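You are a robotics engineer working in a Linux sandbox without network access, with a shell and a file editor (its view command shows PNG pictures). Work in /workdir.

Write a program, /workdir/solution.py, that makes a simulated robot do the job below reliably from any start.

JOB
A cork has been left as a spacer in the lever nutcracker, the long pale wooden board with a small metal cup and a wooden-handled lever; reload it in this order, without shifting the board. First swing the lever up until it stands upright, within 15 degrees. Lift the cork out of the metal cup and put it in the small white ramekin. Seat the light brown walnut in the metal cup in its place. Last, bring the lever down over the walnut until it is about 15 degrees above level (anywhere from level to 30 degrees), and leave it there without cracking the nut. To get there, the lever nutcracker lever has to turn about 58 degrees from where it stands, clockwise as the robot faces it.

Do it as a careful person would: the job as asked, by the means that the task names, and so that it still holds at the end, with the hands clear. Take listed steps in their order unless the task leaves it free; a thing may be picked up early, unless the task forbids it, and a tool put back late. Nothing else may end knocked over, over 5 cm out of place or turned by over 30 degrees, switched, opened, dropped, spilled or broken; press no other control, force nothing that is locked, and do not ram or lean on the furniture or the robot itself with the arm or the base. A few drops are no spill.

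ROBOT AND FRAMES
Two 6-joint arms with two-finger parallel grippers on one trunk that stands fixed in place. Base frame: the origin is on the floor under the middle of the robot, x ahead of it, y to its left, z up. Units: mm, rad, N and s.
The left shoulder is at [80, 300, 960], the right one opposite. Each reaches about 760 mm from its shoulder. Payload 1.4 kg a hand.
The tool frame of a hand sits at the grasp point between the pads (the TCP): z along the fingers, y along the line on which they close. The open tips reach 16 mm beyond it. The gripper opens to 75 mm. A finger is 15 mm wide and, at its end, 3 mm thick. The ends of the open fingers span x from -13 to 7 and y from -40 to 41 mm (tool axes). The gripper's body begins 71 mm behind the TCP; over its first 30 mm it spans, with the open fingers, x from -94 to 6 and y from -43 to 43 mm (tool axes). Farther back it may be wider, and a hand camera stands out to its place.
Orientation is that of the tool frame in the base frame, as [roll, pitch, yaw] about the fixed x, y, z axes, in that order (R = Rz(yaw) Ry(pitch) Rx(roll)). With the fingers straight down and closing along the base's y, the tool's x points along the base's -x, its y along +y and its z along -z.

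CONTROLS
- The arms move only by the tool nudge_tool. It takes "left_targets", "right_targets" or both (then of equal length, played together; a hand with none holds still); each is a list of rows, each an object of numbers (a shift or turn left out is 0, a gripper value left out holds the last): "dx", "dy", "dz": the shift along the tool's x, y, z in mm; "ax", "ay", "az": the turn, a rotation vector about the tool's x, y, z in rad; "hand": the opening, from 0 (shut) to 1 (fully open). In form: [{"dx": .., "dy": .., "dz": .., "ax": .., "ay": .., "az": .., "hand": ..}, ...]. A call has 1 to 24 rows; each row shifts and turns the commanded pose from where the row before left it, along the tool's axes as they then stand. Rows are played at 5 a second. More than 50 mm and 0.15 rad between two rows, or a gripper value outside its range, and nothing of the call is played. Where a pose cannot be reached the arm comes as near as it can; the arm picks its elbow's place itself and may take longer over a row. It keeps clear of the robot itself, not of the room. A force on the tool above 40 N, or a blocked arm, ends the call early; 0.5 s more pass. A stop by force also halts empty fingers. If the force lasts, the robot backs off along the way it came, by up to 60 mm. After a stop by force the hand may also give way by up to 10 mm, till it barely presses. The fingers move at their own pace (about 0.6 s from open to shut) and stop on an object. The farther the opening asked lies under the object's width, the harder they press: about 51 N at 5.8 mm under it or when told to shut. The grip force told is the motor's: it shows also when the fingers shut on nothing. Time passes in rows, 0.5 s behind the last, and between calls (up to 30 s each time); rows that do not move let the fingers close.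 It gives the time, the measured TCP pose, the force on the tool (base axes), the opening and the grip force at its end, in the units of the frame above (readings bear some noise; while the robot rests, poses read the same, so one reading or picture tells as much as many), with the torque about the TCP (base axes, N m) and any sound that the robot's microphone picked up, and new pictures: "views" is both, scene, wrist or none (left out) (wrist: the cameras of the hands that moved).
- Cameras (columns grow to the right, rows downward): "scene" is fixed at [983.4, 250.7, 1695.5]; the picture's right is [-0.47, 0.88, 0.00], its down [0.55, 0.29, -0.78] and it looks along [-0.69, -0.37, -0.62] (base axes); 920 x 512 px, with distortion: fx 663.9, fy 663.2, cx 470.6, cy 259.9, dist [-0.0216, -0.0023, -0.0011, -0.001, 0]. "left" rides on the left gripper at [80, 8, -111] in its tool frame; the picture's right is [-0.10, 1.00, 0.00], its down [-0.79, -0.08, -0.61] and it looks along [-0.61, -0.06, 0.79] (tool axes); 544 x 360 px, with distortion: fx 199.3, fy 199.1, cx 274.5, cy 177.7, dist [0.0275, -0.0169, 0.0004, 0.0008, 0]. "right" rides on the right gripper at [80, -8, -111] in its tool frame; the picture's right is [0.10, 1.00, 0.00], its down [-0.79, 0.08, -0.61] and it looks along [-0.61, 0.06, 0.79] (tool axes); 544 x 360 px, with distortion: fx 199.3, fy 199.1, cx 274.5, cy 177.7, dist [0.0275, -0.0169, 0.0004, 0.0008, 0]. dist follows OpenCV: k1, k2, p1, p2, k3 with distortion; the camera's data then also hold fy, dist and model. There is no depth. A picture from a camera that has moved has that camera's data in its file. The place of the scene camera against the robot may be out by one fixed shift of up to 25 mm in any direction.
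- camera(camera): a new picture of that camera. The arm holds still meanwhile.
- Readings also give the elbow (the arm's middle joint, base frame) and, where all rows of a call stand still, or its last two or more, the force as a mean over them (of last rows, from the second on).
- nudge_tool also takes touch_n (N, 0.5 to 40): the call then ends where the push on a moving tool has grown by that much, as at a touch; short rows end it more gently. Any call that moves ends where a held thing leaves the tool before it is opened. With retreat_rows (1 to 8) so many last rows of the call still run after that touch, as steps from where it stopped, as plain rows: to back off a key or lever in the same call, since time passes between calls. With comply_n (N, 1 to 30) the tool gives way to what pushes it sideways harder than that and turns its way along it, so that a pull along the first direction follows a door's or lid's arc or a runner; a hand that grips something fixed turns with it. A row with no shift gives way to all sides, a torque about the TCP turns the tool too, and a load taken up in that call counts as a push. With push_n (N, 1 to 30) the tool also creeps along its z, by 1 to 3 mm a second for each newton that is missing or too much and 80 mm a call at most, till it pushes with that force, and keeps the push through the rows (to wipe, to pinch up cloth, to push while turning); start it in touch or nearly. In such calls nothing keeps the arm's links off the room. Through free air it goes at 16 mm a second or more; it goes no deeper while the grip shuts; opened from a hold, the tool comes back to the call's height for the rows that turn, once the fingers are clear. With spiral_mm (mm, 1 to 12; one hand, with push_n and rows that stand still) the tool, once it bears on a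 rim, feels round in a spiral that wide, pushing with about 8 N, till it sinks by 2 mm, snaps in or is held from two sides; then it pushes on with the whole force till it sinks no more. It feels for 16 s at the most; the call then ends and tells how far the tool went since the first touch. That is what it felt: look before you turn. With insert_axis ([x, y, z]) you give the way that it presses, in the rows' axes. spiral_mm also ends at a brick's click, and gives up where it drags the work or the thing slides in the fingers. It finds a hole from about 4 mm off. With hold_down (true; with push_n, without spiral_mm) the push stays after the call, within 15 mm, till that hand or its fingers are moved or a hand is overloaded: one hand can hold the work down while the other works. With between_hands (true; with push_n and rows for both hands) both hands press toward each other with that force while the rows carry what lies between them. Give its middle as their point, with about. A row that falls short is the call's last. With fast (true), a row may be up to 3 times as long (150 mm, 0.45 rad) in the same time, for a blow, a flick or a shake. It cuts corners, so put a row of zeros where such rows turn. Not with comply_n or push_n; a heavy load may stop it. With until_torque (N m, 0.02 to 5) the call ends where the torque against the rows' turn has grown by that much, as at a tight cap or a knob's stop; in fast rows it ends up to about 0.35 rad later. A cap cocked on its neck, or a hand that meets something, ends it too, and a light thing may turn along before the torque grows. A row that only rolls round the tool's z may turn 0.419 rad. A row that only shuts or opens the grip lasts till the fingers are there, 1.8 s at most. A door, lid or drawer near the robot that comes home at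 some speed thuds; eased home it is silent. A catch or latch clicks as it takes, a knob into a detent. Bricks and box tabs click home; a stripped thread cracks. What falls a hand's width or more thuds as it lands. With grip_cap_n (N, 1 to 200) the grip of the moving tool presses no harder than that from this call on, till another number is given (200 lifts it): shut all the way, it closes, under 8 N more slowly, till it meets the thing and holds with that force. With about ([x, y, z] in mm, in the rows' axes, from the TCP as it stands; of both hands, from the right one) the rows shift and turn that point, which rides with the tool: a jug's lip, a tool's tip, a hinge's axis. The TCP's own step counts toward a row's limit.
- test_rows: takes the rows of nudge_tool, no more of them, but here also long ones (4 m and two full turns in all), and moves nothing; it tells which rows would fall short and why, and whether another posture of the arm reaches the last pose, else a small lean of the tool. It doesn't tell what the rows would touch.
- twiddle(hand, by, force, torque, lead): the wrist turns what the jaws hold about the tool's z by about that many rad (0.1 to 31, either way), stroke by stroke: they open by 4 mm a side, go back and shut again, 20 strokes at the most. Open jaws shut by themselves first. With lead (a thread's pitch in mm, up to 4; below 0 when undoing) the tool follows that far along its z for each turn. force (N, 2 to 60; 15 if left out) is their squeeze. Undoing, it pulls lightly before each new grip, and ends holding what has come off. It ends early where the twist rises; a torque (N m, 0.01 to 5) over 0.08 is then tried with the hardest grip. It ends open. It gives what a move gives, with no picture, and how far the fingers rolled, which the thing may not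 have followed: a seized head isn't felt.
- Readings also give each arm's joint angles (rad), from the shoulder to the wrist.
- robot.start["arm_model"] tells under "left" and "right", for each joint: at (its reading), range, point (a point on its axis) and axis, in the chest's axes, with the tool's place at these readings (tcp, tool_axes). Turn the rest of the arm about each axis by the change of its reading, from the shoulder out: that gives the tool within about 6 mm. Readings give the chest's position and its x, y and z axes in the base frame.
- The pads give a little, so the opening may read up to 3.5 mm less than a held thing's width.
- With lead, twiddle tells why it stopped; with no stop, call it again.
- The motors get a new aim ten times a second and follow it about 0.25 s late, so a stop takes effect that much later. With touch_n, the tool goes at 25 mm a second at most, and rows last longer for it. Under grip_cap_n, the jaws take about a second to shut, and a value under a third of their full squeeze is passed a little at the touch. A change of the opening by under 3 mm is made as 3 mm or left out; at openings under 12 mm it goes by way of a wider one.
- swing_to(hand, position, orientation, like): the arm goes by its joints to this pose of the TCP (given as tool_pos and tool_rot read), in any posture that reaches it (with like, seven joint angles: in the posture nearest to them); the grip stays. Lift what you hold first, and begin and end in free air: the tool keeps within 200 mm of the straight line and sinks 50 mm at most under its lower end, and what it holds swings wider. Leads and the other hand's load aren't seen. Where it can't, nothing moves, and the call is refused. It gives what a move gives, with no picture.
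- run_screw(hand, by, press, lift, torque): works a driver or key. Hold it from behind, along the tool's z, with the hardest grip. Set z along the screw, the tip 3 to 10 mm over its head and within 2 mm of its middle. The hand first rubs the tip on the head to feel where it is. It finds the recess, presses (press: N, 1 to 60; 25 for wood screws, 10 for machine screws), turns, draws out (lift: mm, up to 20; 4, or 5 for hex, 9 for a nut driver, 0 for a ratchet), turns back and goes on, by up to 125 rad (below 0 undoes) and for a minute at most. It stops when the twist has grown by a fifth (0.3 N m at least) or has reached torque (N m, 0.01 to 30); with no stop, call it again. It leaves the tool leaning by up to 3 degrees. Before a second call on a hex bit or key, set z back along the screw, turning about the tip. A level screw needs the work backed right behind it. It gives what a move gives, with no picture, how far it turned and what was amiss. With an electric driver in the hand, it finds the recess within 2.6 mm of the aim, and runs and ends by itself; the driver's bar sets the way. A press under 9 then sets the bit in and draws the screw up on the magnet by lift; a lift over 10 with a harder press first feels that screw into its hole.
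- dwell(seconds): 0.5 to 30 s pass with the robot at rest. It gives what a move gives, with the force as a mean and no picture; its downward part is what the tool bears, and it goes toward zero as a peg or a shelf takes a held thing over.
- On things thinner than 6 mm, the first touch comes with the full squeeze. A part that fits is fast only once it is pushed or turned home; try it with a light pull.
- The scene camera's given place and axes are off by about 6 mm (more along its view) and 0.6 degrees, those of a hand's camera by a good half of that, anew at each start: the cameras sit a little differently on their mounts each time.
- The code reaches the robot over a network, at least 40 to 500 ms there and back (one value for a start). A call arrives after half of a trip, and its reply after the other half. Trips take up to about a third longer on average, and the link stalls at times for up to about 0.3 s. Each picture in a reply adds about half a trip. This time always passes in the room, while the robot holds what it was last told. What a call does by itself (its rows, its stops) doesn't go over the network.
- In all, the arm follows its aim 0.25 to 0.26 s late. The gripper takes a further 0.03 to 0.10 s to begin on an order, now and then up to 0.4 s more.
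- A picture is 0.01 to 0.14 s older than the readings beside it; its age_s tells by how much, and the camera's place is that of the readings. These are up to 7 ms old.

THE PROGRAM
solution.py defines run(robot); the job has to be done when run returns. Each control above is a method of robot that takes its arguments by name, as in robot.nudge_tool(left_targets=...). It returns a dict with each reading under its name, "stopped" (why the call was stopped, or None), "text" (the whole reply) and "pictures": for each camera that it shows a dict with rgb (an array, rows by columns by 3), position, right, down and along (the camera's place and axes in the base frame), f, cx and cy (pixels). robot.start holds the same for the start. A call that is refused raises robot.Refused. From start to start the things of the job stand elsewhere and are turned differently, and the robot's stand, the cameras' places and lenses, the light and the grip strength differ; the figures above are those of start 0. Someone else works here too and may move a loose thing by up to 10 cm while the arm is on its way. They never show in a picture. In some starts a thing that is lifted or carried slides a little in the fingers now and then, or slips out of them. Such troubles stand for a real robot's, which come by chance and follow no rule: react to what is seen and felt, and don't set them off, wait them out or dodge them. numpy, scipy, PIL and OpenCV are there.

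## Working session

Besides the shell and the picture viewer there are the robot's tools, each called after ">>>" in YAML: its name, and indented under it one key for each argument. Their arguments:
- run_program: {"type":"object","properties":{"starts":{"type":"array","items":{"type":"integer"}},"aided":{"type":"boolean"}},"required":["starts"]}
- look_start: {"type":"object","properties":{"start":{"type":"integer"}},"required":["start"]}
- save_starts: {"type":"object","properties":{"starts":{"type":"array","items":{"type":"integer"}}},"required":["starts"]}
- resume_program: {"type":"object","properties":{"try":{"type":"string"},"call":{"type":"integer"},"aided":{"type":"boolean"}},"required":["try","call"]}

Start 0 reads:
t: 0.0
left_tool_pos: [306.1, 300.1, 884.9]
left_tool_rot: [3.133, 0.004, 3.131]
left_contact_force: [0.3, 0.4, -0.2]
left_moment: [0.01, -0.02, 0.02]
left_width: 75.0
left_grasp_force: 0.0
left_joint angles: [0.007, 0.138, 0.0, 2.065, 0.935, 1.58, -0.005]
left_elbow: [116.0, 299.9, 1222.0]
right_tool_pos: [307.4, -300.2, 884.5]
right_tool_rot: [-3.136, 0.007, -3.135]
right_contact_force: [-0.4, 0.3, -0.2]
right_moment: [-0.04, 0.0, 0.02]
right_width: 75.0
right_grasp_force: 0.0
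right_joint angles: [0.003, 0.138, 0.0, 2.065, 0.93, 1.576, -0.003]
right_elbow: [116.0, -300.2, 1221.0]
chest position: [-0.1, 0.1, 960.1]
chest axes: [[1.0, 0.0, 0.0], [0.0, 1.0, 0.0], [0.0, 0.0, 1.0]]
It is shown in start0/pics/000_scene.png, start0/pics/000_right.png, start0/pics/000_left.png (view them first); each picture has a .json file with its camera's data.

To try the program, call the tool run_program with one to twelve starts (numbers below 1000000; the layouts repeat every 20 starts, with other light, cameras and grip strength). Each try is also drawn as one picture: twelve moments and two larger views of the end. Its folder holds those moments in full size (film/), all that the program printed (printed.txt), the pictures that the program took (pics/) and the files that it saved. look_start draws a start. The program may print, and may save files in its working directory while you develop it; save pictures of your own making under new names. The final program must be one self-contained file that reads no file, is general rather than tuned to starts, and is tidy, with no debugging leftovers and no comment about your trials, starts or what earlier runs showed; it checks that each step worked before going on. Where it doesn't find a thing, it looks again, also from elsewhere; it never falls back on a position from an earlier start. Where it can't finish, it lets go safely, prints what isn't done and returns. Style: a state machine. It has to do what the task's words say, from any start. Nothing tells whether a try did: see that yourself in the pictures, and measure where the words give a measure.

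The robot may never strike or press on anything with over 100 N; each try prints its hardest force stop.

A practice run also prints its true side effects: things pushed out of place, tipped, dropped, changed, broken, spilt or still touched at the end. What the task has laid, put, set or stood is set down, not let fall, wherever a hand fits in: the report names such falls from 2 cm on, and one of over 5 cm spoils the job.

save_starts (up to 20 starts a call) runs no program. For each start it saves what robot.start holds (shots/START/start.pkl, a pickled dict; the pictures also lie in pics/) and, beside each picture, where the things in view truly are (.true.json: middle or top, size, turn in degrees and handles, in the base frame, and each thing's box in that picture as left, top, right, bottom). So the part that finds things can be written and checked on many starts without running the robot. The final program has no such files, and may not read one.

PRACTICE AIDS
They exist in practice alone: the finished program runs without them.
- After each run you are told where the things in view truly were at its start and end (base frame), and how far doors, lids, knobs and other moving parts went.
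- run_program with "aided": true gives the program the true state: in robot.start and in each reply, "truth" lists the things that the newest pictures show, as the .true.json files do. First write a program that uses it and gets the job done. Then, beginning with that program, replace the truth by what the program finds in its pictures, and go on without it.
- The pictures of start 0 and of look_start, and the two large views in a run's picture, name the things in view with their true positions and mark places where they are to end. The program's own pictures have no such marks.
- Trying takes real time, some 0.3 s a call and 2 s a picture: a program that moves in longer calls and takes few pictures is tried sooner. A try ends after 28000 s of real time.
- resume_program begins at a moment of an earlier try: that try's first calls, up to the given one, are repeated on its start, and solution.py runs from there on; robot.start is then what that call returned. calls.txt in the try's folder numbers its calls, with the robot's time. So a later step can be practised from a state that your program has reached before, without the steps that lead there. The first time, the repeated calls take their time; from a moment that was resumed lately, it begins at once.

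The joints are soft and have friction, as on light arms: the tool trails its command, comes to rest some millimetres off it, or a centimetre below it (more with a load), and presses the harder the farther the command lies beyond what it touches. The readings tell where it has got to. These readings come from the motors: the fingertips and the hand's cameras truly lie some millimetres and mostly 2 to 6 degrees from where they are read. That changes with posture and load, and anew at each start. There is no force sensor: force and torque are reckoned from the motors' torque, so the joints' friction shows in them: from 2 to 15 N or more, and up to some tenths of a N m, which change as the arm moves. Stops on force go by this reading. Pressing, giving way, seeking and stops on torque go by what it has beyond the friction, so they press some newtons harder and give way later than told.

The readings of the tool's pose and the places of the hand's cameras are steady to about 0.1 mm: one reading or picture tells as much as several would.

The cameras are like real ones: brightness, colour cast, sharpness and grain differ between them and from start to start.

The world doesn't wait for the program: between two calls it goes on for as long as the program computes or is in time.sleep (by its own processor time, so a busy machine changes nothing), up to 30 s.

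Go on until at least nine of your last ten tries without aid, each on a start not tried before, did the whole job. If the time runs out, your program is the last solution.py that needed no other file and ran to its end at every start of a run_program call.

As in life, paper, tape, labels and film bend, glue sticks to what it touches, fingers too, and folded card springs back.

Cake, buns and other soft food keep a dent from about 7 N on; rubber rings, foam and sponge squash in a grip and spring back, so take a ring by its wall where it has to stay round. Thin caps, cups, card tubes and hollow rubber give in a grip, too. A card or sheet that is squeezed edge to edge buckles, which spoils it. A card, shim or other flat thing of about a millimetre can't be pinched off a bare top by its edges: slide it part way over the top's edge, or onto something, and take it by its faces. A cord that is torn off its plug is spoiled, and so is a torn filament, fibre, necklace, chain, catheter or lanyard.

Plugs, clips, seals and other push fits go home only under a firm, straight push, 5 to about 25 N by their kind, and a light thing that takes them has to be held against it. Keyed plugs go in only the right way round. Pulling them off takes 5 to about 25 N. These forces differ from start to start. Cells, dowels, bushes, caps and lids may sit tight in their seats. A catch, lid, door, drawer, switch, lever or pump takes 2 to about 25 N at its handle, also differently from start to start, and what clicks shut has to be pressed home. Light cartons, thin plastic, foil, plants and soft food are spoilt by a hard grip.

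```bash
cd /workdir; ls -laR . | head -50; cat start0/pics/*.json
```

```text
.:
total 16
drwxr-xr-x  4 agent agent 4096 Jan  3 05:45 .
drwxr-xr-x 22 root  root  4096 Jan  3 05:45 ..
drwxr-xr-x  2 agent agent 4096 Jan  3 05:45 pics
drwxr-xr-x  3 agent agent 4096 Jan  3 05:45 start0

./pics:
total 8
drwxr-xr-x 2 agent agent 4096 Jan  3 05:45 .
drwxr-xr-x 4 agent agent 4096 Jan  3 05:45 ..

./start0:
total 12
drwxr-xr-x 3 agent agent 4096 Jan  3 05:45 .
drwxr-xr-x 4 agent agent 4096 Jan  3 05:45 ..
drwxr-xr-x 2 agent agent 4096 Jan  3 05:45 pics

./start0/pics:
total 1256
drwxr-xr-x 2 agent agent   4096 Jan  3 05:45 .
drwxr-xr-x 3 agent agent   4096 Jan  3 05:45 ..
-rw-r--r-- 1 agent agent    274 Jan  1  1970 000_left.json
-rw-r--r-- 1 agent agent 257528 Jan  1  1970 000_left.png
-rw-r--r-- 1 agent agent    275 Jan  1  1970 000_right.json
-rw-r--r-- 1 agent agent 249567 Jan  1  1970 000_right.png
-rw-r--r-- 1 agent agent    276 Jan  1  1970 000_scene.json
-rw-r--r-- 1 agent agent 755199 Jan  1  1970 000_scene.png
{"position": [225.8, 307.9, 995.2], "right": [0.1073, 0.9942, 0.0083], "down": [0.7845, -0.0898, 0.6137], "along": [0.6109, -0.0594, -0.7895], "f": 199.3, "cx": 274.5, "cy": 177.7, "fy": 199.1, "dist": [0.0275, -0.0169, 0.0004, 0.0008, 0], "model": "radial", "age_s": 0.039}{"position": [227.3, -307.5, 995.8], "right": [-0.1062, 0.9943, -0.0062], "down": [0.7818, 0.0873, 0.6173], "along": [0.6143, 0.0607, -0.7867], "f": 199.3, "cx": 274.5, "cy": 177.7, "fy": 199.1, "dist": [0.0275, -0.0169, 0.0004, 0.0008, 0], "model": "radial", "age_s": 0.031}{"position": [983.4, 250.7, 1695.5], "right": [-0.4706, 0.8824, 0.0], "down": [0.5495, 0.2931, -0.7824], "along": [-0.6904, -0.3682, -0.6227], "f": 663.9, "cx": 470.6, "cy": 259.9, "fy": 663.2, "dist": [-0.0216, -0.0023, -0.0011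, -0.001, 0], "model": "radial", "age_s": 0.037}
```

View /workdir/start0/pics/000_scene.png

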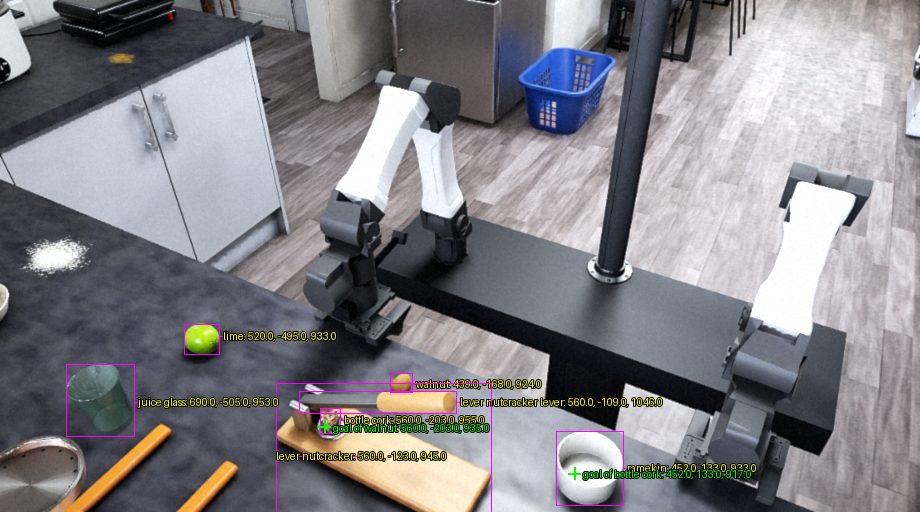

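View /workdir/start0/pics/000_right.png

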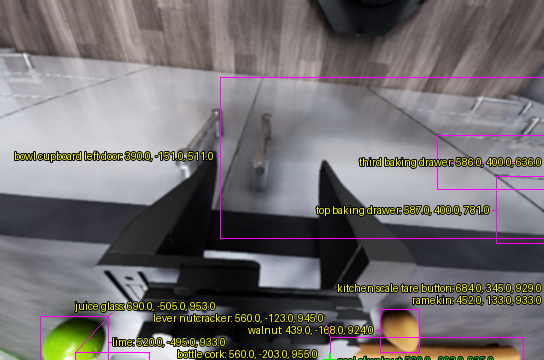

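View /workdir/start0/pics/000_left.png

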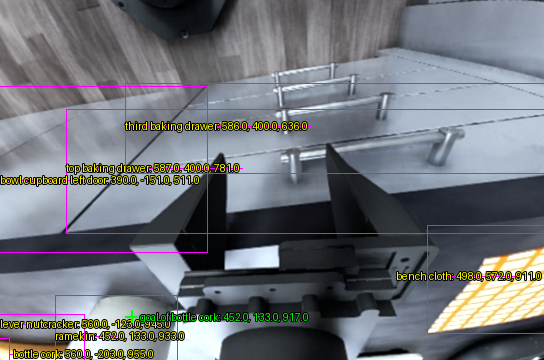

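>>> save_starts:
  starts: [0,1,2,3,4,5,6,7,8,9,10,11,12,13,14,15,16,17,18,19]

```text
shots/0: start.pkl, pics/000_scene.true.json, pics/000_right.true.json, pics/000_left.true.json
shots/1: start.pkl, pics/000_scene.true.json, pics/000_right.true.json, pics/000_left.true.json
shots/2: start.pkl, pics/000_scene.true.json, pics/000_right.true.json, pics/000_left.true.json
shots/3: start.pkl, pics/000_scene.true.json, pics/000_right.true.json, pics/000_left.true.json
shots/4: start.pkl, pics/000_scene.true.json, pics/000_right.true.json, pics/000_left.true.json
start 5: the simulator could not run this start; take another
shots/6: start.pkl, pics/000_scene.true.json, pics/000_right.true.json, pics/000_left.true.json
shots/7: start.pkl, pics/000_scene.true.json, pics/000_right.true.json, pics/000_left.true.json
shots/8: start.pkl, pics/000_scene.true.json, pics/000_right.true.json, pics/000_left.true.json
shots/9: start.pkl, pics/000_scene.true.json, pics/000_right.true.json, pics/000_left.true.json
shots/10: start.pkl, pics/000_scene.true.json, pics/000_right.true.json, pics/000_left.true.json
shots/11: start.pkl, pics/000_scene.true.json, pics/000_right.true.json, pics/000_left.true.json
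shots/12: start.pkl, pics/000_scene.true.json, pics/000_right.true.json, pics/000_left.true.json
shots/13: start.pkl, pics/000_scene.true.json, pics/000_right.true.json, pics/000_left.true.json
shots/14: start.pkl, pics/000_scene.true.json, pics/000_right.true.json, pics/000_left.true.json
shots/15: start.pkl, pics/000_scene.true.json, pics/000_right.true.json, pics/000_left.true.json
shots/16: start.pkl, pics/000_scene.true.json, pics/000_right.true.json, pics/000_left.true.json
shots/17: start.pkl, pics/000_scene.true.json, pics/000_right.true.json, pics/000_left.true.json
shots/18: start.pkl, pics/000_scene.true.json, pics/000_right.true.json, pics/000_left.true.json
shots/19: start.pkl, pics/000_scene.true.json, pics/000_right.true.json, pics/000_left.true.json
```

```bash
cd /workdir; ls -R shots/0; cat shots/0/pics/000_scene.true.json; echo; python3 -c "
import pickle
d=pickle.load(open('shots/0/start.pkl','rb'))
for k,v in d.items():
    if k!='pictures': print(k,':',v)
for k,v in d['pictures'].items():
    print(k,{a:(b if a!='rgb' else b.shape) for a,b in v.items()})
"; nproc; free -g; python3 -V; pip list 2>/dev/null
```

```text
shots/0:
pics
start.pkl

shots/0/pics:
000_left.json
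000_left.png
000_left.true.json
000_right.json
000_right.png
000_right.true.json
000_scene.json
000_scene.png
000_scene.true.json
{"time_s": 0.0, "things": [{"name": "lever nutcracker lever", "centre": [560.0, -109.0, 1046.0], "handles": [[560.0, -54.0, 1077.0]], "moves": "turns", "axis": [-1.0, 0.0, 0.0], "pivot": [560.0, -241.0, 970.0], "now": -29.8, "shut_open": [-95.0, 6.0], "box": [299, 391, 456, 413]}, {"name": "bottle cork", "centre": [560.0, -203.0, 955.0], "size": [22.0, 21.0, 40.0], "yaw": 90.0, "tilt": 0, "foot_top_z": [935.0, 975.0], "box": [320, 408, 340, 433]}, {"name": "ramekin", "centre": [452.0, 133.0, 933.0], "size": [86.0, 82.0, 45.0], "yaw": -108.0, "tilt": 0, "foot_top_z": [910.0, 955.0], "box": [556, 431, 623, 505]}, {"name": "walnut", "centre": [439.0, -168.0, 924.0], "size": [34.0, 31.0, 31.0], "yaw": -165.0, "tilt": 22, "foot_top_z": [902.0, 945.0], "box": [390, 373, 412, 392]}, {"name": "nutcracker cup", "top": [560.0, -203.0, 935.0], "size": [34.0, 34.0], "yaw": -180.0}, {"name": "lime", "centre": [520.0, -495.0, 933.0], "size": [59.0, 48.0, 46.0], "yaw": 90.0, "tilt": 0, "foot_top_z": [910.0, 956.0], "box": [184, 324, 219, 354]}, {"name": "lever nutcracker", "centre": [560.0, -123.0, 945.0], "size": [90.0, 295.0, 70.0], "yaw": -180.0, "tilt": 0, "foot_top_z": [910.0, 980.0], "box": [276, 383, 491, 525]}, {"name": "top baking drawer", "centre": [587.0, 400.0, 781.0], "handles": [[348.0, 400.0, 808.0]], "moves": "slides", "axis": [-1.0, 0.0, 0.0], "now": 0.0, "shut_open": [0.0, 430.0]}, {"name": "bench cloth", "centre": [498.0, 572.0, 911.0], "corners": [[394.0, 662.0, 911.0], [409.0, 465.0, 911.0], [607.0, 479.0, 911.0], [592.0, 676.0, 911.0]], "top_z": 911.0, "own_corners": [[607.0, 479.0, 911.0], [592.0, 676.0, 911.0], [394.0, 662.0, 911.0],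 [409.0, 465.0, 911.0]], "lies_open": 1.0}, {"name": "kitchen scale tare button", "centre": [684.0, 345.0, 929.0], "handles": [[684.0, 345.0, 931.0]], "moves": "slides", "axis": [0.0, 0.0, -1.0], "now": -0.0, "shut_open": [0.0, 2.0]}, {"name": "third baking drawer", "centre": [586.0, 400.0, 636.0], "handles": [[348.0, 400.0, 670.0]], "moves": "slides", "axis": [-1.0, 0.0, 0.0], "now": 0.0, "shut_open": [0.0, 430.0]}, {"name": "bowl cupboard left door", "centre": [390.0, -151.0, 511.0], "handles": [[348.0, -310.0, 743.0]], "moves": "turns", "axis": [0.0, 0.0, -1.0], "pivot": [383.0, 45.0, 150.0], "now": 0.0, "shut_open": [0.0, 95.0]}, {"name": "juice glass", "centre": [690.0, -505.0, 953.0], "size": [68.0, 65.0, 85.0], "yaw": 90.0, "tilt": 0, "foot_top_z": [910.0, 995.0], "box": [66, 364, 134, 436]}]}
stopped : None
text : t: 0.0
left_tool_pos: [306.1, 300.1, 884.9]
left_tool_rot: [3.133, 0.004, 3.131]
left_contact_force: [0.3, 0.4, -0.2]
left_moment: [0.01, -0.02, 0.02]
left_width: 75.0
left_grasp_force: 0.0
left_joint angles: [0.007, 0.138, 0.0, 2.065, 0.935, 1.58, -0.005]
left_elbow: [116.0, 299.9, 1222.0]
right_tool_pos: [307.4, -300.2, 884.5]
right_tool_rot: [-3.136, 0.007, -3.135]
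right_contact_force: [-0.4, 0.3, -0.2]
right_moment: [-0.04, 0.0, 0.02]
right_width: 75.0
right_grasp_force: 0.0
right_joint angles: [0.003, 0.138, 0.0, 2.065, 0.93, 1.576, -0.003]
right_elbow: [116.0, -300.2, 1221.0]
chest position: [-0.1, 0.1, 960.1]
chest axes: [[1.0, 0.0, 0.0], [0.0, 1.0, 0.0], [0.0, 0.0, 1.0]]
t : 0.0
left_tool_pos : [306.1, 300.1, 884.9]
left_tool_rot : [3.133, 0.004, 3.131]
left_contact_force : [0.3, 0.4, -0.2]
left_moment : [0.01, -0.02, 0.02]
left_width : 75.0
left_grasp_force : 0.0
left_joint angles : [0.007, 0.138, 0.0, 2.065, 0.935, 1.58, -0.005]
left_elbow : [116.0, 299.9, 1222.0]
right_tool_pos : [307.4, -300.2, 884.5]
right_tool_rot : [-3.136, 0.007, -3.135]
right_contact_force : [-0.4, 0.3, -0.2]
right_moment : [-0.04, 0.0, 0.02]
right_width : 75.0
right_grasp_force : 0.0
right_joint angles : [0.003, 0.138, 0.0, 2.065, 0.93, 1.576, -0.003]
right_elbow : [116.0, -300.2, 1221.0]
chest position : [-0.1, 0.1, 960.1]
chest axes : [[1.0, 0.0, 0.0], [0.0, 1.0, 0.0], [0.0, 0.0, 1.0]]
arm_model : {'left': {'at': [0.00628, 0.13753, 0.0, 2.06472, 0.93619, 1.57865, -0.00454], 'range': [[-2.58309, 3.01942], [-1.53589, 2.05949], [0.0, 0.0], [0.03491, 3.05433], [-1.53589, 1.53589], [0.03491, 3.10669], [-2.05949, 2.05949]], 'point': [[60.0, 300.0, -40.9], [80.0, 299.8, 0.0], [80.0, 299.8, 0.0], [116.2, 299.6, 261.5], [349.4, 298.2, 165.3], [389.1, 297.9, 91.5], [349.7, 298.5, 56.0]], 'axis': [[0.0, 0.0, -1.0], [0.0063, 1.0, 0.0], [0.0, 0.0, 0.0], [0.0063, 1.0, 0.0], [0.0063, 1.0, 0.0], [1.0, -0.0063, 0.0033], [-0.0034, -0.0079, 1.0]], 'slides': [False, False, False, False, False, False, False], 'tcp': [306.2, 300.0, -75.1], 'tool_axes': [[-0.9999, 0.0108, -0.0033], [0.0108, 0.9999, 0.0079], [0.0034, 0.0079, -1.0]]}, 'right': {'at': [0.00384, 0.13823, 0.0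, 2.06542, 0.93044, 1.57638, -0.00384], 'range': [[-2.58309, 3.01942], [-1.53589, 2.05949], [0.0, 0.0], [0.03491, 3.05433], [-1.53589, 1.53589], [0.03491, 3.10669], [-2.05949, 2.05949]], 'point': [[60.0, -300.0, -40.9], [80.0, -299.9, 0.0], [80.0, -299.9, 0.0], [116.4, -299.8, 261.5], [349.4, -298.8, 165.0], [389.5, -298.7, 91.3], [350.2, -299.1, 55.7]], 'axis': [[0.0, 0.0, 1.0], [-0.0039, 1.0, 0.0], [0.0, 0.0, 0.0], [-0.0039, 1.0, 0.0], [-0.0039, 1.0, 0.0], [-1.0, -0.0039, -0.0076], [0.0076, -0.0056, -1.0]], 'slides': [False, False, False, False, False, False, False], 'tcp': [307.2, -300.1, -75.6], 'tool_axes': [[-0.9999, -0.0078, -0.0076], [-0.0078, 1.0, -0.0057], [0.0076, -0.0056, -1.0]]}}
scene {'position': array([ 983.4,  250.7, 1695.5]), 'right': array([-0.4706,  0.8824,  0.    ]), 'down': array([ 0.5495,  0.2931, -0.7824]), 'along': array([-0.6904, -0.3682, -0.6227]), 'f': 663.9, 'cx': 470.6, 'cy': 259.9, 'fy': 663.2, 'dist': array([-0.0216, -0.0023, -0.0011, -0.001 ,  0.    ]), 'model': 'radial', 'age_s': 0.037, 'rgb': (512, 920, 3)}
right {'position': array([ 227.3, -307.5,  995.8]), 'right': array([-0.1062,  0.9943, -0.0062]), 'down': array([0.7818, 0.0873, 0.6173]), 'along': array([ 0.6143,  0.0607, -0.7867]), 'f': 199.3, 'cx': 274.5, 'cy': 177.7, 'fy': 199.1, 'dist': array([ 0.0275, -0.0169,  0.0004,  0.0008,  0.    ]), 'model': 'radial', 'age_s': 0.031, 'rgb': (360, 544, 3)}
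left {'position': array([225.8, 307.9, 995.2]), 'right': array([0.1073, 0.9942, 0.0083]), 'down': array([ 0.7845, -0.0898,  0.6137]), 'along': array([ 0.6109, -0.0594, -0.7895]), 'f': 199.3, 'cx': 274.5, 'cy': 177.7, 'fy': 199.1, 'dist': array([ 0.0275, -0.0169,  0.0004,  0.0008,  0.    ]), 'model': 'radial', 'age_s': 0.039, 'rgb': (360, 544, 3)}
2
               total        used        free      shared  buff/cache   available
Mem:               3           0           3           0           0           3
Swap:              0           0           0
Python 3.13.15
```

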